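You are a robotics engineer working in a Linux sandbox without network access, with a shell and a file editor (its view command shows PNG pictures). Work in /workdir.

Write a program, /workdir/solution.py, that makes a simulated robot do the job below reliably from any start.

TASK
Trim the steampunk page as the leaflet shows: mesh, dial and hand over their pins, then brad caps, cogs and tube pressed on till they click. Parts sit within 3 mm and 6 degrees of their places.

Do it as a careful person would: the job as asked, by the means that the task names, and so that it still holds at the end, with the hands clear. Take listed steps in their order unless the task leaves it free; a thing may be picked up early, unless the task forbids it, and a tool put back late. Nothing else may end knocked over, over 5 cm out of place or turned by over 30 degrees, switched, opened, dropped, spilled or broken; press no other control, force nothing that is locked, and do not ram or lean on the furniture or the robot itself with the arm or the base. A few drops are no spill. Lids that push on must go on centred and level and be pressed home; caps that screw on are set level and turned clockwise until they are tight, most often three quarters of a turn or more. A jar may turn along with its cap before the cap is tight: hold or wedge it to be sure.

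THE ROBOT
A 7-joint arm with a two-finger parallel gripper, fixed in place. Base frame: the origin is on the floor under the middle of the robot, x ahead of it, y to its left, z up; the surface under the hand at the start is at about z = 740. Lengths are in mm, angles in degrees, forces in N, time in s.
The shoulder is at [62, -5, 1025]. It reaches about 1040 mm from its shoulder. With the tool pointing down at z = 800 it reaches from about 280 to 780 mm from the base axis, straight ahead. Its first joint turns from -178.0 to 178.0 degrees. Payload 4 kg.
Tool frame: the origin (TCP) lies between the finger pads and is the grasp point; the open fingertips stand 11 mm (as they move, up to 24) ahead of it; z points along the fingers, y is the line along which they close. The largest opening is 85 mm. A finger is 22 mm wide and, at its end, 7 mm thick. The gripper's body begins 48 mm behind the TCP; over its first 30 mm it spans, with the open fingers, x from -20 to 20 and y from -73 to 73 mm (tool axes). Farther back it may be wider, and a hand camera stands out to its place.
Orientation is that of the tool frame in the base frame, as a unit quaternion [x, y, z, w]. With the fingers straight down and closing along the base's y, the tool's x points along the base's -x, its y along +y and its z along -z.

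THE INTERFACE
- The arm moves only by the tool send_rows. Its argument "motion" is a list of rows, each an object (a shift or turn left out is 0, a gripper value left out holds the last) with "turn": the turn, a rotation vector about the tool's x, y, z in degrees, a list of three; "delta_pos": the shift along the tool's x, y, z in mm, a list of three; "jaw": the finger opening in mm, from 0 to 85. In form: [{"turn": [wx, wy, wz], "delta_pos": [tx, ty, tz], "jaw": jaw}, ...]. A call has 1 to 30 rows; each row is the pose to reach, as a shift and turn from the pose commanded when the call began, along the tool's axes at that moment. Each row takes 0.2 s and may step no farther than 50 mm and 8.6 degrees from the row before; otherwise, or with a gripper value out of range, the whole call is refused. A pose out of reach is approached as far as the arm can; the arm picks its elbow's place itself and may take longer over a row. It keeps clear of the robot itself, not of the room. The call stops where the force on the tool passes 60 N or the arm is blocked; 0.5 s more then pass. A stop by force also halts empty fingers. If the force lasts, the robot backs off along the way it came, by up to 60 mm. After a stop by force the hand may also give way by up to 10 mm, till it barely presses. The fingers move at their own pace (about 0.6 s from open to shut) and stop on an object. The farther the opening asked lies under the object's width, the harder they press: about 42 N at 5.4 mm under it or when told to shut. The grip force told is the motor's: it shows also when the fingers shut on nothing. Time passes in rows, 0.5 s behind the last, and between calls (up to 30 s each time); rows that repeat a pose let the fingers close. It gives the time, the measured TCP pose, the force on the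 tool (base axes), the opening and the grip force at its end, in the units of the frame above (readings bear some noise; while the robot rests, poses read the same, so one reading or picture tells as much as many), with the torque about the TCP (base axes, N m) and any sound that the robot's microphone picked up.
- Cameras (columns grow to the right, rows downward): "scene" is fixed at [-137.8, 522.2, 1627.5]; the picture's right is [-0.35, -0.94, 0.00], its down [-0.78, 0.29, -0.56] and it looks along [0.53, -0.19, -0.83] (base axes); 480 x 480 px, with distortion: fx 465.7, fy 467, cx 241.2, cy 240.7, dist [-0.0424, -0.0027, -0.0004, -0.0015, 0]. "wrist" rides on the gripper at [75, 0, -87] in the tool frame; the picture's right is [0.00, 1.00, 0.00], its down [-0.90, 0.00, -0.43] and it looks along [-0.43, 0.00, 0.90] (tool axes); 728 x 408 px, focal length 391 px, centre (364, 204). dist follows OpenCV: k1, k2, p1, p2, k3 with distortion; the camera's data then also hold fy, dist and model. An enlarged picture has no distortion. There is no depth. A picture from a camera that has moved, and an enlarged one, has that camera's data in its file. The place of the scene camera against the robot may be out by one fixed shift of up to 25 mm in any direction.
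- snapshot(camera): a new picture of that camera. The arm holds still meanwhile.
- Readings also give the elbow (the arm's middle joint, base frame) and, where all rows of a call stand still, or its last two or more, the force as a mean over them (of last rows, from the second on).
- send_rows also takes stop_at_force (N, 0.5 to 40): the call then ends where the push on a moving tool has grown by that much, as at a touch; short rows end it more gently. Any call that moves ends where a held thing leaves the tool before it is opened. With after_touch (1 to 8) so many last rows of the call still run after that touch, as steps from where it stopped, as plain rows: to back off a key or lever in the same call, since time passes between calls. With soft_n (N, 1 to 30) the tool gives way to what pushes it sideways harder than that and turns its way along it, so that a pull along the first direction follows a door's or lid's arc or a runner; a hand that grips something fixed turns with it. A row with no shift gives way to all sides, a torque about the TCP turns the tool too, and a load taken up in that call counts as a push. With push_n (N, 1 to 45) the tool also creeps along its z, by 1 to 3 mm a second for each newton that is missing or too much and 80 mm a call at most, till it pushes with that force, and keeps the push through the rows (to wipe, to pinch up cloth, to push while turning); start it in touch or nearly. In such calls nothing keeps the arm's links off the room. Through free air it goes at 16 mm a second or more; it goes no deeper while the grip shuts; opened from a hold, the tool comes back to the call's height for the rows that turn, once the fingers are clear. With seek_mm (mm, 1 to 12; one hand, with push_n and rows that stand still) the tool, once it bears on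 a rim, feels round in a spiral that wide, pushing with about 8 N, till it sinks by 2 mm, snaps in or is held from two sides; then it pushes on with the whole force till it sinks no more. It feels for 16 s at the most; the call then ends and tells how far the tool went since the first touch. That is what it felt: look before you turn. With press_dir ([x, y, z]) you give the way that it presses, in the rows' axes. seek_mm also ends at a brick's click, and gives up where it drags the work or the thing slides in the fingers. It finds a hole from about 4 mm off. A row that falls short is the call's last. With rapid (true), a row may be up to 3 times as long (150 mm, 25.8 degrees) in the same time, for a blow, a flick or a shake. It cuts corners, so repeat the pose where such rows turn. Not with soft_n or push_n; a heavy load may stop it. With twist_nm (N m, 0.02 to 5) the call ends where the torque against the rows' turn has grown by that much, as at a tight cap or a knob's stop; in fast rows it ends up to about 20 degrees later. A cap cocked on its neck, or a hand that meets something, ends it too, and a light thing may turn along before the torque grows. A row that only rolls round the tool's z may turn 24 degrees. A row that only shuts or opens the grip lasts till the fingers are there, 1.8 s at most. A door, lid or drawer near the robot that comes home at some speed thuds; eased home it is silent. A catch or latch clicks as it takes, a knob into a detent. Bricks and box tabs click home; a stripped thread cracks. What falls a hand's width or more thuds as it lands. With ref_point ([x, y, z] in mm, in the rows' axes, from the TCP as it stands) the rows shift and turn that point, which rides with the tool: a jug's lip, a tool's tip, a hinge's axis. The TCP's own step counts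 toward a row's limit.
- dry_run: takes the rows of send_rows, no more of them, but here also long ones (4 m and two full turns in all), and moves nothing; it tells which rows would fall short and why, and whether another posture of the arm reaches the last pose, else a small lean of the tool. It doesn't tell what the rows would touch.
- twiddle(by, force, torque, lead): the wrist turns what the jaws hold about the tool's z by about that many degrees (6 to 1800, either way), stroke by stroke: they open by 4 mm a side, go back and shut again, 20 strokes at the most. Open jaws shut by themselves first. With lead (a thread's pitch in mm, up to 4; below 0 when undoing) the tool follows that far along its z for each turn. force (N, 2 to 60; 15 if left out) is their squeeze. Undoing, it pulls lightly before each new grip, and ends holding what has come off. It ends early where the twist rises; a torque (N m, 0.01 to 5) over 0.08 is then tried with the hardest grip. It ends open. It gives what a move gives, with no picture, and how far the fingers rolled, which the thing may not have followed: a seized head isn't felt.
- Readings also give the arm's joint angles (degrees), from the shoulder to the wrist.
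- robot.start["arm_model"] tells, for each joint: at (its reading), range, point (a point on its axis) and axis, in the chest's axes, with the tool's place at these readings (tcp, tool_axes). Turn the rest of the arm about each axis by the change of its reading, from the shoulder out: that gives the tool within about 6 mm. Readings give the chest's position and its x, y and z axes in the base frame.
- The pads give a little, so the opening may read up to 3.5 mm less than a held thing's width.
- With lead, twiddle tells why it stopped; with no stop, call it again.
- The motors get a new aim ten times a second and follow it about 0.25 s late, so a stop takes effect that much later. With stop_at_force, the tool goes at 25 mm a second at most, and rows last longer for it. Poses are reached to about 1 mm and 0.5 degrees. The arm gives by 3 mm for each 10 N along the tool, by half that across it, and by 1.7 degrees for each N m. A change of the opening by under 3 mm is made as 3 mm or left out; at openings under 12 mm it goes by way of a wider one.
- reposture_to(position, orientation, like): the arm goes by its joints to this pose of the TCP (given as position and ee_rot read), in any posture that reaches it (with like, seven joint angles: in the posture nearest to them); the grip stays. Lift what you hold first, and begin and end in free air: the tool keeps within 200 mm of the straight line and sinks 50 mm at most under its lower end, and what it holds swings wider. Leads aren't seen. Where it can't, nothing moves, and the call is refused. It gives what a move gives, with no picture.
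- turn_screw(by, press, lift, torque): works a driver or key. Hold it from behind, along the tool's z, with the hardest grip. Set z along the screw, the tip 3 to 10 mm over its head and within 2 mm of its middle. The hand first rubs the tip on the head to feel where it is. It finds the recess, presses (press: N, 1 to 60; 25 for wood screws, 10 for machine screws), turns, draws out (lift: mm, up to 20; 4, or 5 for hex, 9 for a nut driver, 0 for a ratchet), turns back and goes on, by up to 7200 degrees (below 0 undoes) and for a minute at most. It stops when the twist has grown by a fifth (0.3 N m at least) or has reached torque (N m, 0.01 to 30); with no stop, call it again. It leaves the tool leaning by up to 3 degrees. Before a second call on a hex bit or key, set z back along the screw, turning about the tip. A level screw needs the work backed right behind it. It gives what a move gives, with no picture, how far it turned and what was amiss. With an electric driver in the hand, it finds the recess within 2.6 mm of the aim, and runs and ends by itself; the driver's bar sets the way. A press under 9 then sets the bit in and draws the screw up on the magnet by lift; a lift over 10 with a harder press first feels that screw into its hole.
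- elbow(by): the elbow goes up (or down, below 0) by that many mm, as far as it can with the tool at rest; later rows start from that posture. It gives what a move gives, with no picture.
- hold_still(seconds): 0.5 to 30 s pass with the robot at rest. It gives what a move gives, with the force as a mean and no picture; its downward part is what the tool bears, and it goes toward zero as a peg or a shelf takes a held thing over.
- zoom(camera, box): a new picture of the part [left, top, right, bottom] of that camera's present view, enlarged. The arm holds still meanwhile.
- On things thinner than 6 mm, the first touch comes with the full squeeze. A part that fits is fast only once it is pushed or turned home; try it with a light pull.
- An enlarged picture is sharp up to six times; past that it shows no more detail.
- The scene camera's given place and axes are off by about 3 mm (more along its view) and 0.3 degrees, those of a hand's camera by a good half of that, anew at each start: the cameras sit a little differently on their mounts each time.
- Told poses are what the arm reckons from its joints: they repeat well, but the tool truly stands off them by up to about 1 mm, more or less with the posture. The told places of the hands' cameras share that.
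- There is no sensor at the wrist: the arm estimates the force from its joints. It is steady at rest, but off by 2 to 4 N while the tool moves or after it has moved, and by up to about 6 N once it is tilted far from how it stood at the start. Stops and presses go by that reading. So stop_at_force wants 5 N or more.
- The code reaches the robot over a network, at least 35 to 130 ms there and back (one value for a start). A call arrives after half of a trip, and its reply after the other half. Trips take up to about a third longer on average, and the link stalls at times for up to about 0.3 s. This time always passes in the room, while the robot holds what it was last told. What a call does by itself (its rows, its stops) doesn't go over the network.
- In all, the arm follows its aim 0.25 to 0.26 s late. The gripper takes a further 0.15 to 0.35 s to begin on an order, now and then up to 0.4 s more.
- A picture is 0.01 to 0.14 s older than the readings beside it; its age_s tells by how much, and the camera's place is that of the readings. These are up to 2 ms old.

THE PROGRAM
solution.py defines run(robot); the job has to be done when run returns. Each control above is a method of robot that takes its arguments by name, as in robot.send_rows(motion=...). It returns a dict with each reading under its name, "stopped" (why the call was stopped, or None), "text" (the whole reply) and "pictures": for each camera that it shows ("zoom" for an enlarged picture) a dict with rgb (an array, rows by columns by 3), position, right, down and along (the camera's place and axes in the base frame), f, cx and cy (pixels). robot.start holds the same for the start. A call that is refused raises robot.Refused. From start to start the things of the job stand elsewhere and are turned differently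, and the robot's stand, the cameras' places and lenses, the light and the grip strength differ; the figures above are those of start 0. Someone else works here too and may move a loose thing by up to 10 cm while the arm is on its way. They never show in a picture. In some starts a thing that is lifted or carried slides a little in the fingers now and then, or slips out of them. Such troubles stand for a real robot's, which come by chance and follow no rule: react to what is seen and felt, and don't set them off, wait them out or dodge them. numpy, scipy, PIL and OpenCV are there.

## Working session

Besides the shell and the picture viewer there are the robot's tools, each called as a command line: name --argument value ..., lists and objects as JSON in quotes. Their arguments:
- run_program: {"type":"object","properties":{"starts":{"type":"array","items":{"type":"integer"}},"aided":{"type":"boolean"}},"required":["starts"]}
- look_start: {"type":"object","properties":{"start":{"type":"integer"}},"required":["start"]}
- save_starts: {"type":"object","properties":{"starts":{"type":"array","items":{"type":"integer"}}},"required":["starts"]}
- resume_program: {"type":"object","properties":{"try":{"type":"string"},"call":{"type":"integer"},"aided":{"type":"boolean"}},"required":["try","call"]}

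Start 0 reads:
t: 0.0
position: [399.1, 244.7, 1092.0]
ee_rot: [0.0, 1.0, 0.0, 0.0]
contact_force: [0.0, 0.0, 0.0]
wrist_torque: [0.0, 0.0, 0.0]
gripper_width: 85.1
grasp_force: 0.1
joint angles: [21.7, 15.7, -19.0, 80.6, 5.1, 84.6, 139.4]
elbow: [166.0, 36.1, 1431.1]
chest position: [-0.0, 0.0, 1024.8]
chest axes: [[1.0, 0.0, 0.0], [0.0, 1.0, 0.0], [0.0, 0.0, 1.0]]
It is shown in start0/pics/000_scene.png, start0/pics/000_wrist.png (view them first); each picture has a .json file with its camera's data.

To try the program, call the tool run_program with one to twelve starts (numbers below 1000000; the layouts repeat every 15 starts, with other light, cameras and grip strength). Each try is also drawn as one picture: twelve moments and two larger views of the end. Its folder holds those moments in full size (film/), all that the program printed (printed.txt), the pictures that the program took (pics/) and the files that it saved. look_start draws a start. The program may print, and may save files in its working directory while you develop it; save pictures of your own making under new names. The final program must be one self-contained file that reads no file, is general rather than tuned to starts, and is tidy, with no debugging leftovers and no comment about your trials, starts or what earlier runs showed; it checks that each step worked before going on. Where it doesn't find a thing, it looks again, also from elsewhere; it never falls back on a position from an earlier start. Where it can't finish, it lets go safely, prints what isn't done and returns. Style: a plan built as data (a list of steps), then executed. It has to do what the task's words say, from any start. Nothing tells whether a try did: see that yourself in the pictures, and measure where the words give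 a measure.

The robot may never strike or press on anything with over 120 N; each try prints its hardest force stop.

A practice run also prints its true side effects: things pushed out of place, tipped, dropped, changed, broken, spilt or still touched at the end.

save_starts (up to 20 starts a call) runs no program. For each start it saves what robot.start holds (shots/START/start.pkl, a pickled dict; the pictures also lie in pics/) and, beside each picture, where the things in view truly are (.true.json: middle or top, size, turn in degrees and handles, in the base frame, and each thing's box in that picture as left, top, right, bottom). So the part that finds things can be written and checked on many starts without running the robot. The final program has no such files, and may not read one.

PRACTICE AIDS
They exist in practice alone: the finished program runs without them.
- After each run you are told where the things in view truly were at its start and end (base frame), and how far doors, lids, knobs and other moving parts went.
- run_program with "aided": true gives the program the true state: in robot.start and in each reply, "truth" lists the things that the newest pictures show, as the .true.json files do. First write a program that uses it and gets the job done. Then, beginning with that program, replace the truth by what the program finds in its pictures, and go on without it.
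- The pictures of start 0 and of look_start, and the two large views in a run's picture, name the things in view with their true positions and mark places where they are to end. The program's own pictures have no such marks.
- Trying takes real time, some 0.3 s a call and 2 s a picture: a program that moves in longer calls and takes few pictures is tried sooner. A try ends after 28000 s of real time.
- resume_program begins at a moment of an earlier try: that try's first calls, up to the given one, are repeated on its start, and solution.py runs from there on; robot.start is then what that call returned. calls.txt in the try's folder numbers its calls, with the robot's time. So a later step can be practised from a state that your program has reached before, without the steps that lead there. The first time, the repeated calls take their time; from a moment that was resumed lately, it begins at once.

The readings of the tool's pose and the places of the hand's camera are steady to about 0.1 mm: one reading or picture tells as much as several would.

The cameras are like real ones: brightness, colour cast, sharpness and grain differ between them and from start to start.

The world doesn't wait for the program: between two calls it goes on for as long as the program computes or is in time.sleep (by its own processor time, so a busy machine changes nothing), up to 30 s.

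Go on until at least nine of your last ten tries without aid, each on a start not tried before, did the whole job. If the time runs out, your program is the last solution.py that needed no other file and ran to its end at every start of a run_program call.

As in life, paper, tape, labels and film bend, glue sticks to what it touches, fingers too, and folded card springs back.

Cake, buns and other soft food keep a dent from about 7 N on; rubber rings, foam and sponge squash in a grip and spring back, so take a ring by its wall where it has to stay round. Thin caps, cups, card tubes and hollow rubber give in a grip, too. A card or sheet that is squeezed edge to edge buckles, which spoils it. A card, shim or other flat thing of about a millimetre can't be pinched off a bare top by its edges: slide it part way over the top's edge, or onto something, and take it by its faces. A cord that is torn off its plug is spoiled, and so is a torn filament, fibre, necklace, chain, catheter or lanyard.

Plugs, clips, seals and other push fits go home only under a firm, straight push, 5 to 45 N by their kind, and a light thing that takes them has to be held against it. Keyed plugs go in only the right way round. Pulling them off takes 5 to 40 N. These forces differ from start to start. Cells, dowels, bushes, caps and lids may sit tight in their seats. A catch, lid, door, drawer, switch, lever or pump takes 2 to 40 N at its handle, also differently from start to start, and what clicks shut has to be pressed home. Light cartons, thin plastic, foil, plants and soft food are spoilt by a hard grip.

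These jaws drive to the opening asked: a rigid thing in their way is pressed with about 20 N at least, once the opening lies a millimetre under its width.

```bash
cd /workdir; ls -laR . | head -50; cat start0/pics/*.json; nproc; python3 -V; pip list 2>/dev/null | head -50
```

```text
.:
total 16
drwxr-xr-x  4 agent agent 4096 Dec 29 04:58 .
drwxr-xr-x 22 root  root  4096 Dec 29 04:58 ..
drwxr-xr-x  2 agent agent 4096 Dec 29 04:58 pics
drwxr-xr-x  3 agent agent 4096 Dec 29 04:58 start0

./pics:
total 8
drwxr-xr-x 2 agent agent 4096 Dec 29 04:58 .
drwxr-xr-x 4 agent agent 4096 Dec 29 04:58 ..

./start0:
total 12
drwxr-xr-x 3 agent agent 4096 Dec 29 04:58 .
drwxr-xr-x 4 agent agent 4096 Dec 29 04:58 ..
drwxr-xr-x 2 agent agent 4096 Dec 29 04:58 pics

./start0/pics:
total 776
drwxr-xr-x 2 agent agent   4096 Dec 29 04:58 .
drwxr-xr-x 3 agent agent   4096 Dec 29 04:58 ..
-rw-r--r-- 1 agent agent    279 Jan  1  1970 000_scene.json
-rw-r--r-- 1 agent agent 362827 Jan  1  1970 000_scene.png
-rw-r--r-- 1 agent agent    193 Jan  1  1970 000_wrist.json
-rw-r--r-- 1 agent agent 413337 Jan  1  1970 000_wrist.png
{"position": [-137.8, 522.2, 1627.5], "right": [-0.3452, -0.9385, 0.0], "down": [-0.7768, 0.2857, -0.5612], "along": [0.5267, -0.1937, -0.8277], "f": 465.7, "cx": 241.2, "cy": 240.7, "fy": 467.0, "dist": [-0.0424, -0.0027, -0.0004, -0.0015, 0], "model": "radial", "age_s": 0.027}{"position": [323.9, 244.5, 1179.3], "right": [-0.0009, 1.0, 0.0003], "down": [0.9026, 0.0008, 0.4305], "along": [0.4305, 0.0007, -0.9026], "f": 390.9, "cx": 364.0, "cy": 204.0, "age_s": 0.038}2
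Python 3.13.15
```

View /workdir/start0/pics/000_scene.png

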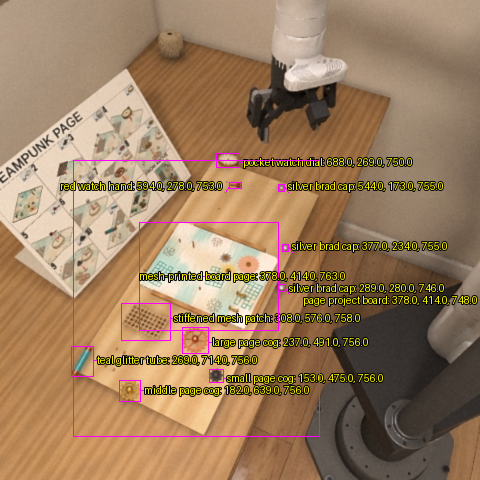

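View /workdir/start0/pics/000_wrist.png

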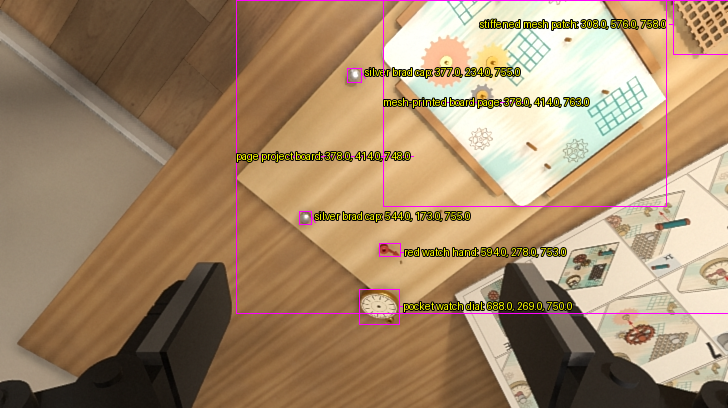

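save_starts --starts '[0,1,2,3,4,5,6,7,8,9,10,11,12,13,14]'

```text
shots/0: start.pkl, pics/000_scene.true.json, pics/000_wrist.true.json
shots/1: start.pkl, pics/000_scene.true.json, pics/000_wrist.true.json
shots/2: start.pkl, pics/000_scene.true.json, pics/000_wrist.true.json
shots/3: start.pkl, pics/000_scene.true.json, pics/000_wrist.true.json
shots/4: start.pkl, pics/000_scene.true.json, pics/000_wrist.true.json
shots/5: start.pkl, pics/000_scene.true.json, pics/000_wrist.true.json
shots/6: start.pkl, pics/000_scene.true.json, pics/000_wrist.true.json
shots/7: start.pkl, pics/000_scene.true.json, pics/000_wrist.true.json
shots/8: start.pkl, pics/000_scene.true.json, pics/000_wrist.true.json
shots/9: start.pkl, pics/000_scene.true.json, pics/000_wrist.true.json
shots/10: start.pkl, pics/000_scene.true.json, pics/000_wrist.true.json
shots/11: start.pkl, pics/000_scene.true.json, pics/000_wrist.true.json
shots/12: start.pkl, pics/000_scene.true.json, pics/000_wrist.true.json
shots/13: start.pkl, pics/000_scene.true.json, pics/000_wrist.true.json
shots/14: start.pkl, pics/000_scene.true.json, pics/000_wrist.true.json
```

look_start --start 1

```text
t: 0.0
position: [325.7, 329.7, 1034.4]
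ee_rot: [0.0, 1.0, -0.001, 0.0]
contact_force: [0.0, 0.0, 0.0]
wrist_torque: [0.0, 0.0, 0.0]
gripper_width: 85.2
grasp_force: 0.0
joint angles: [51.0, 16.7, 0.0, 88.9, 0.1, 74.5, 129.0]
elbow: [140.1, 90.0, 1427.8]
chest position: [0.1, 0.0, 1024.8]
chest axes: [[1.0, 0.0, 0.0], [0.0, 1.0, 0.0], [0.0, 0.0, 1.0]]
pictures: runs/002_start1/pics/000_scene.png, runs/002_start1/pics/000_wrist.png
```

View /workdir/runs/002_start1/pics/000_scene.png

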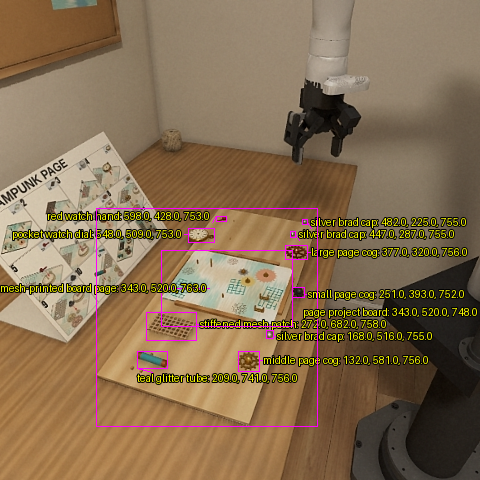

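View /workdir/runs/002_start1/pics/000_wrist.png

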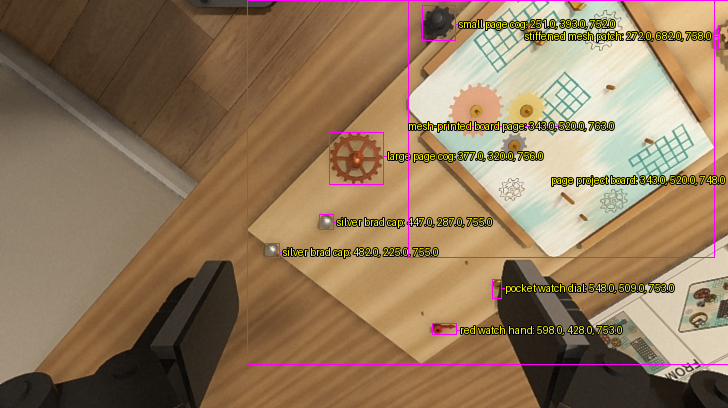

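```bash
cd /workdir; python3 -c "
import json,pickle,numpy as np
for s in range(15):
    d=json.load(open(f'shots/{s}/pics/000_scene.true.json'))
    st=pickle.load(open(f'shots/{s}/start.pkl','rb'))
    print('START',s,st['position'],st['joint angles'],st['pictures']['scene']['position'],st['pictures']['scene']['f'],st['pictures']['wrist']['f'], st['arm_model']['point'][1], st['chest position'])
    pg=[t for t in d['things'] if 'board page' in t['name']][0]
    a=np.radians(pg['yaw']);R=np.array([[np.cos(a),-np.sin(a)],[np.sin(a),np.cos(a)]])
    for t in d['things']:
        l=R.T@(np.array(t['centre'][:2])-pg['centre'][:2])
        print('  ',t['name'][:22].ljust(22),t['centre'],t['size'],t['yaw'],t['tilt'],t['foot_top_z'],'loc',l.round(0),'r',int(np.hypot(*t['centre'][:2])), [k for k in t if k not in ('name','centre','size','yaw','tilt','foot_top_z','box')])
"
python3 -c "
import pickle,numpy as np,cv2
ims=[pickle.load(open(f'/workdir/shots/{s}/start.pkl','rb'))['pictures']['scene']['rgb'] for s in range(15)]
ims.append(ims[0]*0)
m=np.vstack([np.hstack(ims[i*4:i*4+4]) for i in range(4)])
cv2.imwrite('/workdir/pics/all_scene.png',m[...,::-1])
"
```

```text
START 0 [399.1, 244.7, 1092.0] [21.7, 15.7, -19.0, 80.6, 5.1, 84.6, 139.4] [-137.8  522.2 1627.5] 465.7 390.9 [62.0, -5.0, 0.0] [-0.0, 0.0, 1024.8]
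   stiffened mesh patch   [308.0, 576.0, 758.0] [50.0, 86.0, 2.0] -45.0 0 [757.0, 759.0] loc [-164.   65.] r 653 []
   pocket watch dial      [688.0, 269.0, 750.0] [55.0, 70.0, 8.0] -66.0 15 [737.0, 764.0] loc [322. 117.] r 738 []
   red watch hand         [594.0, 278.0, 753.0] [30.0, 12.0, 8.0] 61.0 0 [749.0, 757.0] loc [249.  57.] r 655 []
   silver brad cap        [289.0, 280.0, 746.0] [14.0, 14.0, 12.0] -18.0 0 [740.0, 752.0] loc [  32. -158.] r 402 []
   silver brad cap        [377.0, 234.0, 755.0] [14.0, 14.0, 12.0] -11.0 0 [749.0, 761.0] loc [ 127. -128.] r 443 []
   silver brad cap        [544.0, 173.0, 755.0] [14.0, 14.0, 12.0] -108.0 0 [749.0, 761.0] loc [288. -53.] r 570 []
   large page cog         [237.0, 491.0, 756.0] [52.0, 50.0, 14.0] 62.0 0 [749.0, 763.0] loc [-154.  -45.] r 545 []
   middle page cog        [182.0, 639.0, 756.0] [38.0, 37.0, 14.0] 32.0 0 [749.0, 763.0] loc [-298.   21.] r 664 []
   small page cog         [153.0, 475.0, 756.0] [26.0, 25.0, 14.0] 42.0 0 [749.0, 763.0] loc [-202. -116.] r 499 []
   teal glitter tube      [269.0, 714.0, 756.0] [58.0, 14.0, 14.0] 140.0 11 [748.0, 764.0] loc [-289.  135.] r 762 []
   mesh-printed board pag [378.0, 414.0, 763.0] [187.0, 251.0, 28.0] -45.0 0 [749.0, 777.0] loc [0. 0.] r 560 []
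   page project board     [378.0, 414.0, 748.0] [620.0, 290.0, 17.0] -45.0 0 [740.0, 757.0] loc [0. 0.] r 560 []
START 1 [325.7, 329.7, 1034.4] [51.0, 16.7, 0.0, 88.9, 0.1, 74.5, 129.0] [-300.5  804.7 1359.3] 408.1 390.9 [64.2, -3.4, 0.0] [0.1, 0.0, 1024.8]
   stiffened mesh patch   [272.0, 682.0, 758.0] [50.0, 86.0, 2.0] -45.0 0 [757.0, 759.0] loc [-165.   64.] r 734 []
   pocket watch dial      [548.0, 509.0, 753.0] [55.0, 70.0, 8.0] 146.0 0 [749.0, 757.0] loc [153. 137.] r 747 []
   red watch hand         [598.0, 428.0, 753.0] [30.0, 12.0, 8.0] 91.0 0 [749.0, 757.0] loc [245. 115.] r 735 []
   silver brad cap        [168.0, 516.0, 755.0] [14.0, 14.0, 12.0] 55.0 0 [749.0, 761.0] loc [-121. -127.] r 542 []
   silver brad cap        [447.0, 287.0, 755.0] [14.0, 14.0, 12.0] -113.0 0 [749.0, 761.0] loc [238. -91.] r 531 []
   silver brad cap        [482.0, 225.0, 755.0] [14.0, 14.0, 12.0] -132.0 0 [749.0, 761.0] loc [ 307. -110.] r 531 []
   large page cog         [377.0, 320.0, 756.0] [52.0, 50.0, 14.0] -92.0 0 [749.0, 763.0] loc [ 165. -117.] r 494 []
   middle page cog        [132.0, 581.0, 756.0] [38.0, 37.0, 14.0] 102.0 0 [749.0, 763.0] loc [-192. -106.] r 595 []
   small page cog         [251.0, 393.0, 752.0] [26.0, 25.0, 14.0] -142.0 26 [739.0, 765.0] loc [  25. -155.] r 466 []
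   teal glitter tube      [209.0, 741.0, 756.0] [58.0, 14.0, 14.0] -137.0 0 [749.0, 763.0] loc [-251.   62.] r 769 []
   mesh-printed board pag [343.0, 520.0, 763.0] [187.0, 251.0, 28.0] -45.0 0 [749.0, 777.0] loc [0. 0.] r 622 []
   page project board     [343.0, 520.0, 748.0] [620.0, 290.0, 17.0] -45.0 0 [740.0, 757.0] loc [0. 0.] r 622 []
START 2 [292.9, 354.8, 1011.1] [56.5, 17.7, -0.1, 91.8, 0.0, 70.5, 123.4] [ -73.8  817.1 1597.8] 404.9 390.9 [64.5, -3.0, 0.0] [-0.1, -0.1, 1024.7]
   stiffened mesh patch   [272.0, 612.0, 758.0] [50.0, 86.0, 2.0] -45.0 0 [757.0, 759.0] loc [-165.   65.] r 669 []
   pocket watch dial      [551.0, 367.0, 753.0] [55.0, 70.0, 8.0] 84.0 0 [749.0, 757.0] loc [205.  89.] r 662 []
   red watch hand         [638.0, 353.0, 753.0] [30.0, 12.0, 8.0] 33.0 0 [749.0, 757.0] loc [276. 141.] r 729 []
   silver brad cap        [288.0, 271.0, 746.0] [14.0, 14.0, 12.0] 141.0 0 [740.0, 752.0] loc [  87. -165.] r 395 []
   silver brad cap        [371.0, 297.0, 755.0] [14.0, 14.0, 12.0] -173.0 0 [749.0, 761.0] loc [127. -88.] r 475 []
   silver brad cap        [338.0, 253.0, 755.0] [14.0, 14.0, 12.0] 146.0 0 [749.0, 761.0] loc [ 135. -142.] r 422 []
   large page cog         [117.0, 526.0, 756.0] [52.0, 50.0, 14.0] 95.0 0 [749.0, 763.0] loc [-214. -105.] r 538 []
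   middle page cog        [27.0, 591.0, 752.0] [38.0, 37.0, 14.0] -79.0 17 [738.0, 767.0] loc [-324. -123.] r 591 []
   small page cog         [212.0, 628.0, 756.0] [26.0, 25.0, 14.0] 122.0 0 [749.0, 763.0] loc [-219.   34.] r 662 []
   teal glitter tube      [169.0, 801.0, 747.0] [58.0, 14.0, 14.0] -143.0 87 [740.0, 754.0] loc [-372.  126.] r 818 []
   mesh-printed board pag [343.0, 449.0, 763.0] [187.0, 251.0, 28.0] -45.0 0 [749.0, 777.0] loc [0. 0.] r 565 []
   page project board     [343.0, 449.0, 748.0] [620.0, 290.0, 17.0] -45.0 0 [740.0, 757.0] loc [0. 0.] r 565 []
START 3 [418.1, 126.7, 1021.2] [-25.7, 21.8, -61.9, 96.8, 19.9, 73.6, 139.7] [ 263.1 -372.7 1145.7] 497.4 390.9 [57.7, -4.8, 0.0] [0.0, 0.1, 1024.9]
   stiffened mesh patch   [308.0, 576.0, 758.0] [50.0, 86.0, 2.0] -45.0 0 [757.0, 759.0] loc [-164.   65.] r 653 []
   pocket watch dial      [605.0, 403.0, 751.0] [55.0, 70.0, 8.0] 47.0 15 [740.0, 762.0] loc [168. 153.] r 726 []
   red watch hand         [572.0, 297.0, 753.0] [30.0, 12.0, 8.0] 21.0 0 [749.0, 757.0] loc [220.  54.] r 644 []
   silver brad cap        [460.0, 197.0, 755.0] [14.0, 14.0, 12.0] -73.0 0 [749.0, 761.0] loc [211. -95.] r 500 []
   silver brad cap        [409.0, 247.0, 755.0] [14.0, 14.0, 12.0] 106.0 0 [749.0, 761.0] loc [140. -96.] r 477 []
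   silver brad cap        [423.0, 185.0, 755.0] [14.0, 14.0, 12.0] 57.0 0 [749.0, 761.0] loc [ 194. -130.] r 461 []
   large page cog         [244.0, 517.0, 756.0] [52.0, 50.0, 14.0] -36.0 0 [749.0, 763.0] loc [-168.  -22.] r 571 []
   middle page cog        [130.0, 468.0, 756.0] [38.0, 37.0, 14.0] -135.0 0 [749.0, 763.0] loc [-214. -137.] r 485 []
   small page cog         [84.0, 569.0, 753.0] [26.0, 25.0, 14.0] -5.0 29 [738.0, 767.0] loc [-317.  -98.] r 575 []
   teal glitter tube      [306.0, 731.0, 751.0] [58.0, 14.0, 14.0] -126.0 15 [739.0, 764.0] loc [-275.  173.] r 792 []
   mesh-printed board pag [378.0, 414.0, 763.0] [187.0, 251.0, 28.0] -45.0 0 [749.0, 777.0] loc [0. 0.] r 560 []
   page project board     [378.0, 414.0, 748.0] [620.0, 290.0, 17.0] -45.0 0 [740.0, 757.0] loc [0. 0.] r 560 []
START 4 [380.3, 257.8, 1078.3] [26.6, 14.7, -15.9, 84.1, 4.0, 81.9, 137.4] [ 226.6   32.7 1789.4] 587.0 390.9 [62.4, -4.8, 0.0] [0.1, 0.2, 1024.7]
   stiffened mesh patch   [525.0, 190.0, 758.0] [50.0, 86.0, 2.0] -90.0 0 [757.0, 759.0] loc [-165.   65.] r 558 []
   pocket watch dial      [606.0, -275.0, 753.0] [55.0, 70.0, 8.0] 153.0 17 [737.0, 769.0] loc [300. 146.] r 665 []
   red watch hand         [558.0, -199.0, 753.0] [30.0, 12.0, 8.0] -14.0 0 [749.0, 757.0] loc [224.  98.] r 592 []
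   silver brad cap        [296.0, 71.0, 746.0] [14.0, 14.0, 12.0] -36.0 0 [740.0, 752.0] loc [ -46. -164.] r 304 []
   silver brad cap        [302.0, 12.0, 746.0] [14.0, 14.0, 12.0] 114.0 0 [740.0, 752.0] loc [  13. -158.] r 302 []
   silver brad cap        [347.0, -282.0, 755.0] [14.0, 14.0, 12.0] 88.0 0 [749.0, 761.0] loc [ 307. -113.] r 447 []
   large page cog         [413.0, -131.0, 756.0] [52.0, 50.0, 14.0] 22.0 0 [749.0, 763.0] loc [156. -47.] r 433 []
   middle page cog        [494.0, 332.0, 756.0] [38.0, 37.0, 14.0] 161.0 0 [749.0, 763.0] loc [-307.   34.] r 595 []
   small page cog         [296.0, 153.0, 747.0] [26.0, 25.0, 14.0] -10.0 0 [740.0, 754.0] loc [-128. -164.] r 333 []
   teal glitter tube      [567.0, 266.0, 756.0] [58.0, 14.0, 14.0] -38.0 11 [748.0, 764.0] loc [-241.  107.] r 626 []
   mesh-printed board pag [460.0, 25.0, 763.0] [187.0, 251.0, 28.0] -90.0 0 [749.0, 777.0] loc [0. 0.] r 460 []
   page project board     [460.0, 25.0, 748.0] [620.0, 290.0, 17.0] -90.0 0 [740.0, 757.0] loc [0. 0.] r 460 []
START 5 [153.6, 432.4, 1069.1] [75.9, 18.2, -2.5, 80.2, 0.7, 81.6, 101.6] [ 734.8  -13.4 1600.4] 406.4 390.9 [65.2, -1.3, 0.0] [-0.0, 0.0, 1024.9]
   stiffened mesh patch   [308.0, 647.0, 758.0] [50.0, 86.0, 2.0] -45.0 0 [757.0, 759.0] loc [-165.   66.] r 716 []
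   pocket watch dial      [607.0, 392.0, 753.0] [55.0, 70.0, 8.0] 102.0 0 [749.0, 757.0] loc [227.  97.] r 722 []
   red watch hand         [612.0, 468.0, 745.0] [30.0, 12.0, 8.0] -40.0 90 [736.0, 753.0] loc [177. 154.] r 770 []
   silver brad cap        [530.0, 210.0, 755.0] [14.0, 14.0, 12.0] 95.0 0 [749.0, 761.0] loc [301. -86.] r 570 []
   silver brad cap        [491.0, 195.0, 755.0] [14.0, 14.0, 12.0] 126.0 0 [749.0, 761.0] loc [ 284. -124.] r 528 []
   silver brad cap        [433.0, 311.0, 755.0] [14.0, 14.0, 12.0] -141.0 0 [749.0, 761.0] loc [161. -83.] r 533 []
   large page cog         [176.0, 665.0, 756.0] [52.0, 50.0, 14.0] -110.0 0 [749.0, 763.0] loc [-271.  -15.] r 687 []
   middle page cog        [133.0, 510.0, 753.0] [38.0, 37.0, 14.0] 15.0 19 [738.0, 768.0] loc [-192. -155.] r 527 []
   small page cog         [57.0, 613.0, 752.0] [26.0, 25.0, 14.0] -172.0 29 [737.0, 767.0] loc [-318. -136.] r 615 []
   teal glitter tube      [282.0, 812.0, 747.0] [58.0, 14.0, 14.0] 148.0 0 [740.0, 754.0] loc [-300.  164.] r 859 []
   mesh-printed board pag [378.0, 484.0, 763.0] [187.0, 251.0, 28.0] -45.0 0 [749.0, 777.0] loc [0. 0.] r 614 []
   page project board     [378.0, 484.0, 748.0] [620.0, 290.0, 17.0] -45.0 0 [740.0, 757.0] loc [0. 0.] r 614 []
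START 6 [466.2, 199.9, 1013.8] [2.2, 25.4, -36.2, 85.2, 15.3, 74.2, 140.1] [ 223.7  267.9 1706.8] 519.8 390.9 [60.2, -5.4, 0.0] [0.1, -0.1, 1024.8]
   stiffened mesh patch   [272.0, 682.0, 758.0] [50.0, 86.0, 2.0] -45.0 0 [757.0, 759.0] loc [-165.   64.] r 734 []
   pocket watch dial      [519.0, 479.0, 753.0] [55.0, 70.0, 8.0] -148.0 0 [749.0, 757.0] loc [153.  95.] r 706 []
   red watch hand         [610.0, 440.0, 753.0] [30.0, 12.0, 8.0] 49.0 0 [749.0, 757.0] loc [245. 132.] r 752 []
   silver brad cap        [475.0, 218.0, 755.0] [14.0, 14.0, 12.0] 174.0 0 [749.0, 761.0] loc [ 307. -120.] r 522 []
   silver brad cap        [405.0, 415.0, 755.0] [14.0, 14.0, 12.0] 93.0 0 [749.0, 761.0] loc [118. -30.] r 579 []
   silver brad cap        [438.0, 325.0, 755.0] [14.0, 14.0, 12.0] -148.0 0 [749.0, 761.0] loc [205. -71.] r 545 []
   large page cog         [166.0, 556.0, 756.0] [52.0, 50.0, 14.0] -171.0 0 [749.0, 763.0] loc [-151. -100.] r 580 []
   middle page cog        [103.0, 687.0, 756.0] [38.0, 37.0, 14.0] -108.0 0 [749.0, 763.0] loc [-288.  -52.] r 694 []
   small page cog         [124.0, 755.0, 752.0] [26.0, 25.0, 14.0] 138.0 23 [740.0, 764.0] loc [-321.   11.] r 765 []
   teal glitter tube      [202.0, 789.0, 756.0] [58.0, 14.0, 14.0] -132.0 0 [749.0, 763.0] loc [-290.   91.] r 814 []
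   mesh-printed board pag [343.0, 520.0, 763.0] [187.0, 251.0, 28.0] -45.0 0 [749.0, 777.0] loc [0. 0.] r 622 []
   page project board     [343.0, 520.0, 748.0] [620.0, 290.0, 17.0] -45.0 0 [740.0, 757.0] loc [0. 0.] r 622 []
START 7 [450.1, 304.2, 1056.8] [34.9, 25.9, -4.9, 71.0, 2.2, 83.2, 140.5] [ 478.8 -175.3 1581.6] 550.0 390.9 [63.1, -4.4, 0.0] [-0.1, 0.1, 1025.0]
   stiffened mesh patch   [237.0, 576.0, 758.0] [50.0, 86.0, 2.0] -45.0 0 [757.0, 759.0] loc [-165.   64.] r 622 []
   pocket watch dial      [612.0, 268.0, 751.0] [55.0, 70.0, 8.0] -128.0 12 [739.0, 763.0] loc [318. 112.] r 668 []
   red watch hand         [570.0, 355.0, 753.0] [30.0, 12.0, 8.0] 101.0 0 [749.0, 757.0] loc [227. 144.] r 671 []
   silver brad cap        [387.0, 164.0, 755.0] [14.0, 14.0, 12.0] -107.0 0 [749.0, 761.0] loc [ 233. -121.] r 420 []
   silver brad cap        [403.0, 212.0, 755.0] [14.0, 14.0, 12.0] 11.0 0 [749.0, 761.0] loc [210. -76.] r 455 []
   silver brad cap        [354.0, 273.0, 755.0] [14.0, 14.0, 12.0] 137.0 0 [749.0, 761.0] loc [132. -67.] r 447 []
   large page cog         [60.0, 448.0, 755.0] [52.0, 50.0, 14.0] 162.0 18 [737.0, 772.0] loc [-199. -151.] r 452 []
   middle page cog        [31.0, 563.0, 756.0] [38.0, 37.0, 14.0] 9.0 0 [749.0, 763.0] loc [-301.  -91.] r 563 []
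   small page cog         [143.0, 601.0, 756.0] [26.0, 25.0, 14.0] -9.0 0 [749.0, 763.0] loc [-249.   16.] r 617 []
   teal glitter tube      [138.0, 705.0, 747.0] [58.0, 14.0, 14.0] -126.0 0 [740.0, 754.0] loc [-326.   86.] r 718 []
   mesh-printed board pag [308.0, 414.0, 763.0] [187.0, 251.0, 28.0] -45.0 0 [749.0, 777.0] loc [0. 0.] r 516 []
   page project board     [308.0, 414.0, 748.0] [620.0, 290.0, 17.0] -45.0 0 [740.0, 757.0] loc [0. 0.] r 516 []
   page leaflet           [497.0, 673.0, 873.0] [420.0, 193.0, 265.0] -51.0 0 [740.0, 1005.0] loc [-49. 317.] r 836 []
START 8 [278.2, 366.0, 994.9] [57.7, 18.8, -1.8, 93.4, 0.6, 67.8, 120.4] [ 387.3 -426.6 1252.8] 556.6 390.9 [64.5, -2.9, 0.0] [-0.0, -0.2, 1025.0]
   stiffened mesh patch   [308.0, 576.0, 758.0] [50.0, 86.0, 2.0] -45.0 0 [757.0, 759.0] loc [-164.   65.] r 653 []
   pocket watch dial      [543.0, 345.0, 753.0] [55.0, 70.0, 8.0] -45.0 0 [749.0, 757.0] loc [165.  68.] r 643 []
   red watch hand         [632.0, 315.0, 753.0] [30.0, 12.0, 8.0] 104.0 0 [749.0, 757.0] loc [250. 110.] r 706 []
   silver brad cap        [426.0, 246.0, 755.0] [14.0, 14.0, 12.0] -68.0 0 [749.0, 761.0] loc [153. -85.] r 491 []
   silver brad cap        [535.0, 116.0, 746.0] [14.0, 14.0, 12.0] 142.0 0 [740.0, 752.0] loc [ 322. -100.] r 547 []
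   silver brad cap        [345.0, 225.0, 746.0] [14.0, 14.0, 12.0] -162.0 0 [740.0, 752.0] loc [ 110. -157.] r 411 []
   large page cog         [109.0, 455.0, 753.0] [52.0, 50.0, 14.0] 156.0 13 [739.0, 767.0] loc [-219. -161.] r 467 []
   middle page cog        [191.0, 436.0, 756.0] [38.0, 37.0, 14.0] -160.0 0 [749.0, 763.0] loc [-148. -117.] r 476 []
   small page cog         [158.0, 648.0, 752.0] [26.0, 25.0, 14.0] -143.0 24 [739.0, 764.0] loc [-321.   10.] r 666 []
   teal glitter tube      [274.0, 731.0, 754.0] [58.0, 14.0, 14.0] -126.0 39 [737.0, 772.0] loc [-298.  151.] r 780 []
   mesh-printed board pag [378.0, 414.0, 763.0] [187.0, 251.0, 28.0] -45.0 0 [749.0, 777.0] loc [0. 0.] r 560 []
   page project board     [378.0, 414.0, 748.0] [620.0, 290.0, 17.0] -45.0 0 [740.0, 757.0] loc [0. 0.] r 560 []
START 9 [-45.6, 457.7, 1012.7] [94.6, 24.2, -12.5, 82.5, 5.3, 73.8, 72.5] [ 326.8 -107.2 1525.4] 505.7 390.9 [65.4, 0.4, 0.0] [-0.1, -0.0, 1024.9]
   stiffened mesh patch   [237.0, 647.0, 758.0] [50.0, 86.0, 2.0] -45.0 0 [757.0, 759.0] loc [-165.   65.] r 689 []
   pocket watch dial      [526.0, 441.0, 753.0] [55.0, 70.0, 8.0] 152.0 0 [749.0, 757.0] loc [185. 124.] r 686 []
   red watch hand         [489.0, 376.0, 753.0] [30.0, 12.0, 8.0] -43.0 0 [749.0, 757.0] loc [204.  52.] r 616 []
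   silver brad cap        [187.0, 373.0, 746.0] [14.0, 14.0, 12.0] 23.0 0 [740.0, 752.0] loc [  -7. -164.] r 417 []
   silver brad cap        [480.0, 299.0, 755.0] [14.0, 14.0, 12.0] 127.0 0 [749.0, 761.0] loc [252.  -9.] r 565 []
   silver brad cap        [433.0, 319.0, 755.0] [14.0, 14.0, 12.0] 180.0 0 [749.0, 761.0] loc [205. -28.] r 537 []
   large page cog         [37.0, 576.0, 756.0] [52.0, 50.0, 14.0] -136.0 0 [749.0, 763.0] loc [-257. -127.] r 577 []
   middle page cog        [11.0, 653.0, 747.0] [38.0, 37.0, 14.0] 143.0 0 [740.0, 754.0] loc [-330.  -91.] r 653 []
   small page cog         [114.0, 465.0, 754.0] [26.0, 25.0, 14.0] 72.0 41 [737.0, 770.0] loc [-124. -151.] r 478 []
   teal glitter tube      [235.0, 829.0, 747.0] [58.0, 14.0, 14.0] 177.0 95 [739.0, 755.0] loc [-296.  192.] r 861 []
   mesh-printed board pag [308.0, 484.0, 763.0] [187.0, 251.0, 28.0] -45.0 0 [749.0, 777.0] loc [0. 0.] r 573 []
   page project board     [308.0, 484.0, 748.0] [620.0, 290.0, 17.0] -45.0 0 [740.0, 757.0] loc [0. 0.] r 573 []
START 10 [530.9, -103.8, 1014.0] [14.8, 29.0, 44.6, 81.2, -20.4, 78.0, -149.5] [  83.5  482.4 1581.6] 479.1 390.9 [61.4, -5.2, 0.0] [-0.1, 0.0, 1024.8]
   stiffened mesh patch   [525.0, 340.0, 758.0] [50.0, 86.0, 2.0] -90.0 0 [757.0, 759.0] loc [-165.   65.] r 625 []
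   pocket watch dial      [609.0, -12.0, 752.0] [55.0, 70.0, 8.0] -14.0 19 [737.0, 767.0] loc [187. 149.] r 609 []
   red watch hand         [575.0, -110.0, 753.0] [30.0, 12.0, 8.0] -114.0 0 [749.0, 757.0] loc [285. 115.] r 585 []
   silver brad cap        [334.0, -57.0, 755.0] [14.0, 14.0, 12.0] -107.0 0 [749.0, 761.0] loc [ 232. -126.] r 338 []
   silver brad cap        [435.0, 30.0, 755.0] [14.0, 14.0, 12.0] -115.0 0 [749.0, 761.0] loc [145. -25.] r 436 []
   silver brad cap        [395.0, 29.0, 755.0] [14.0, 14.0, 12.0] -4.0 0 [749.0, 761.0] loc [146. -65.] r 396 []
   large page cog         [431.0, 460.0, 756.0] [52.0, 50.0, 14.0] 2.0 0 [749.0, 763.0] loc [-285.  -29.] r 630 []
   middle page cog        [359.0, 477.0, 756.0] [38.0, 37.0, 14.0] -54.0 0 [749.0, 763.0] loc [-302. -101.] r 597 []
   small page cog         [362.0, 389.0, 756.0] [26.0, 25.0, 14.0] -179.0 0 [749.0, 763.0] loc [-214.  -98.] r 531 []
   teal glitter tube      [561.0, 462.0, 756.0] [58.0, 14.0, 14.0] -19.0 0 [749.0, 763.0] loc [-287.  101.] r 726 []
   mesh-printed board pag [460.0, 175.0, 763.0] [187.0, 251.0, 28.0] -90.0 0 [749.0, 777.0] loc [0. 0.] r 492 []
   page project board     [460.0, 175.0, 748.0] [620.0, 290.0, 17.0] -90.0 0 [740.0, 757.0] loc [0. 0.] r 492 []
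   page leaflet           [804.0, 188.0, 873.0] [420.0, 193.0, 265.0] -84.0 0 [740.0, 1005.0] loc [-13. 344.] r 825 []
START 11 [447.4, 106.7, 1092.1] [-26.7, 22.0, -61.9, 82.7, 19.3, 86.8, 145.5] [ -35.   607.1 1466.3] 577.4 390.9 [57.6, -4.8, 0.0] [0.0, 0.0, 1024.7]
   stiffened mesh patch   [525.0, 240.0, 758.0] [50.0, 86.0, 2.0] -90.0 0 [757.0, 759.0] loc [-165.   65.] r 577 []
   pocket watch dial      [573.0, -217.0, 753.0] [55.0, 70.0, 8.0] 157.0 0 [749.0, 757.0] loc [292. 113.] r 612 []
   red watch hand         [619.0, 90.0, 745.0] [30.0, 12.0, 8.0] -67.0 90 [736.0, 753.0] loc [-15. 159.] r 625 []
   silver brad cap        [477.0, -41.0, 755.0] [14.0, 14.0, 12.0] 100.0 0 [749.0, 761.0] loc [116.  17.] r 478 []
   silver brad cap        [284.0, -51.0, 747.0] [14.0, 14.0, 12.0] 75.0 87 [737.0, 756.0] loc [ 126. -176.] r 288 []
   silver brad cap        [301.0, 32.0, 746.0] [14.0, 14.0, 12.0] 57.0 0 [740.0, 752.0] loc [  43. -159.] r 302 []
   large page cog         [434.0, 398.0, 753.0] [52.0, 50.0, 14.0] -9.0 14 [739.0, 767.0] loc [-323.  -26.] r 588 []
   middle page cog        [368.0, 357.0, 756.0] [38.0, 37.0, 14.0] 87.0 0 [749.0, 763.0] loc [-282.  -92.] r 512 []
   small page cog         [303.0, 343.0, 752.0] [26.0, 25.0, 14.0] 104.0 23 [739.0, 764.0] loc [-268. -157.] r 457 []
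   teal glitter tube      [603.0, 359.0, 756.0] [58.0, 14.0, 14.0] 53.0 11 [748.0, 764.0] loc [-284.  143.] r 701 []
   mesh-printed board pag [460.0, 75.0, 763.0] [187.0, 251.0, 28.0] -90.0 0 [749.0, 777.0] loc [0. 0.] r 466 []
   page project board     [460.0, 75.0, 748.0] [620.0, 290.0, 17.0] -90.0 0 [740.0, 757.0] loc [0. 0.] r 466 []
   page leaflet           [787.0, 74.0, 873.0] [420.0, 193.0, 265.0] -80.0 0 [740.0, 1005.0] loc [  1. 327.] r 790 []
START 12 [65.0, 370.5, 1084.0] [89.0, 8.2, 0.0, 90.6, 0.0, 81.2, 91.0] [ 272.4 -330.9 1525.9] 510.7 390.9 [65.4, -0.1, 0.0] [-0.1, 0.1, 1024.8]
   stiffened mesh patch   [272.0, 541.0, 758.0] [50.0, 86.0, 2.0] -45.0 0 [757.0, 759.0] loc [-165.   65.] r 605 []
   pocket watch dial      [644.0, 283.0, 753.0] [55.0, 70.0, 8.0] 113.0 15 [738.0, 768.0] loc [280. 146.] r 703 []
   red watch hand         [435.0, 508.0, 749.0] [30.0, 12.0, 8.0] 24.0 22 [739.0, 758.0] loc [-27. 157.] r 668 []
   silver brad cap        [384.0, 237.0, 755.0] [14.0, 14.0, 12.0] -25.0 0 [749.0, 761.0] loc [129. -71.] r 451 []
   silver brad cap        [344.0, 201.0, 755.0] [14.0, 14.0, 12.0] 133.0 0 [749.0, 761.0] loc [ 126. -124.] r 398 []
   silver brad cap        [446.0, 100.0, 755.0] [14.0, 14.0, 12.0] -31.0 0 [749.0, 761.0] loc [ 269. -124.] r 457 []
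   large page cog         [111.0, 378.0, 752.0] [52.0, 50.0, 14.0] -46.0 12 [740.0, 764.0] loc [-164. -164.] r 393 []
   middle page cog        [146.0, 563.0, 756.0] [38.0, 37.0, 14.0] 122.0 0 [749.0, 763.0] loc [-270.   -8.] r 581 []
   small page cog         [91.0, 459.0, 756.0] [26.0, 25.0, 14.0] 34.0 0 [749.0, 763.0] loc [-235. -121.] r 467 []
   teal glitter tube      [179.0, 676.0, 752.0] [58.0, 14.0, 14.0] -27.0 19 [738.0, 767.0] loc [-327.   95.] r 699 []
   mesh-printed board pag [343.0, 378.0, 763.0] [187.0, 251.0, 28.0] -45.0 0 [749.0, 777.0] loc [0. 0.] r 510 []
   page project board     [343.0, 378.0, 748.0] [620.0, 290.0, 17.0] -45.0 0 [740.0, 757.0] loc [0. 0.] r 510 []
START 13 [480.9, 253.5, 1005.7] [17.7, 28.4, -21.5, 78.6, 10.4, 74.9, 140.5] [-484.2  481.6 1875.3] 607.0 390.9 [61.6, -5.1, 0.0] [-0.2, 0.3, 1024.8]
   stiffened mesh patch   [237.0, 718.0, 758.0] [50.0, 86.0, 2.0] -45.0 0 [757.0, 759.0] loc [-165.   65.] r 756 []
   pocket watch dial      [509.0, 454.0, 753.0] [55.0, 70.0, 8.0] 36.0 0 [749.0, 757.0] loc [214.  71.] r 682 []
   red watch hand         [604.0, 473.0, 744.0] [30.0, 12.0, 8.0] -57.0 0 [740.0, 748.0] loc [267. 151.] r 767 []
   silver brad cap        [402.0, 296.0, 755.0] [14.0, 14.0, 12.0] -166.0 0 [749.0, 761.0] loc [ 250. -117.] r 499 []
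   silver brad cap        [407.0, 465.0, 755.0] [14.0, 14.0, 12.0] -155.0 0 [749.0, 761.0] loc [134.   6.] r 617 []
   silver brad cap        [192.0, 438.0, 746.0] [14.0, 14.0, 12.0] 146.0 0 [740.0, 752.0] loc [   1. -165.] r 478 []
   large page cog         [90.0, 557.0, 754.0] [52.0, 50.0, 14.0] 62.0 17 [738.0, 770.0] loc [-156. -153.] r 564 []
   middle page cog        [134.0, 663.0, 756.0] [38.0, 37.0, 14.0] 81.0 0 [749.0, 763.0] loc [-199.  -47.] r 676 []
   small page cog         [149.0, 598.0, 756.0] [26.0, 25.0, 14.0] -67.0 0 [749.0, 763.0] loc [-143.  -82.] r 616 []
   teal glitter tube      [107.0, 824.0, 747.0] [58.0, 14.0, 14.0] 62.0 34 [737.0, 757.0] loc [-332.   48.] r 830 []
   mesh-printed board pag [308.0, 555.0, 763.0] [187.0, 251.0, 28.0] -45.0 0 [749.0, 777.0] loc [0. 0.] r 634 []
   page project board     [308.0, 555.0, 748.0] [620.0, 290.0, 17.0] -45.0 0 [740.0, 757.0] loc [0. 0.] r 634 []
START 14 [-12.2, 459.5, 1035.2] [95.2, 22.4, -5.4, 80.5, 2.1, 77.2, 79.4] [ 235.2 -333.2 1152.5] 522.5 390.9 [65.4, 0.5, 0.0] [-0.1, -0.1, 1024.8]Traceback (most recent call last):
  File "<string>", line 7, in <module>
    pg=[t for t in d['things'] if 'board page' in t['name']][0]
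       ~~~~~~~~~~~~~~~~~~~~~~~~~~~~~~~~~~~~~~~~~~~~~~~~~~~~~^^^
IndexError: list index out of range
```

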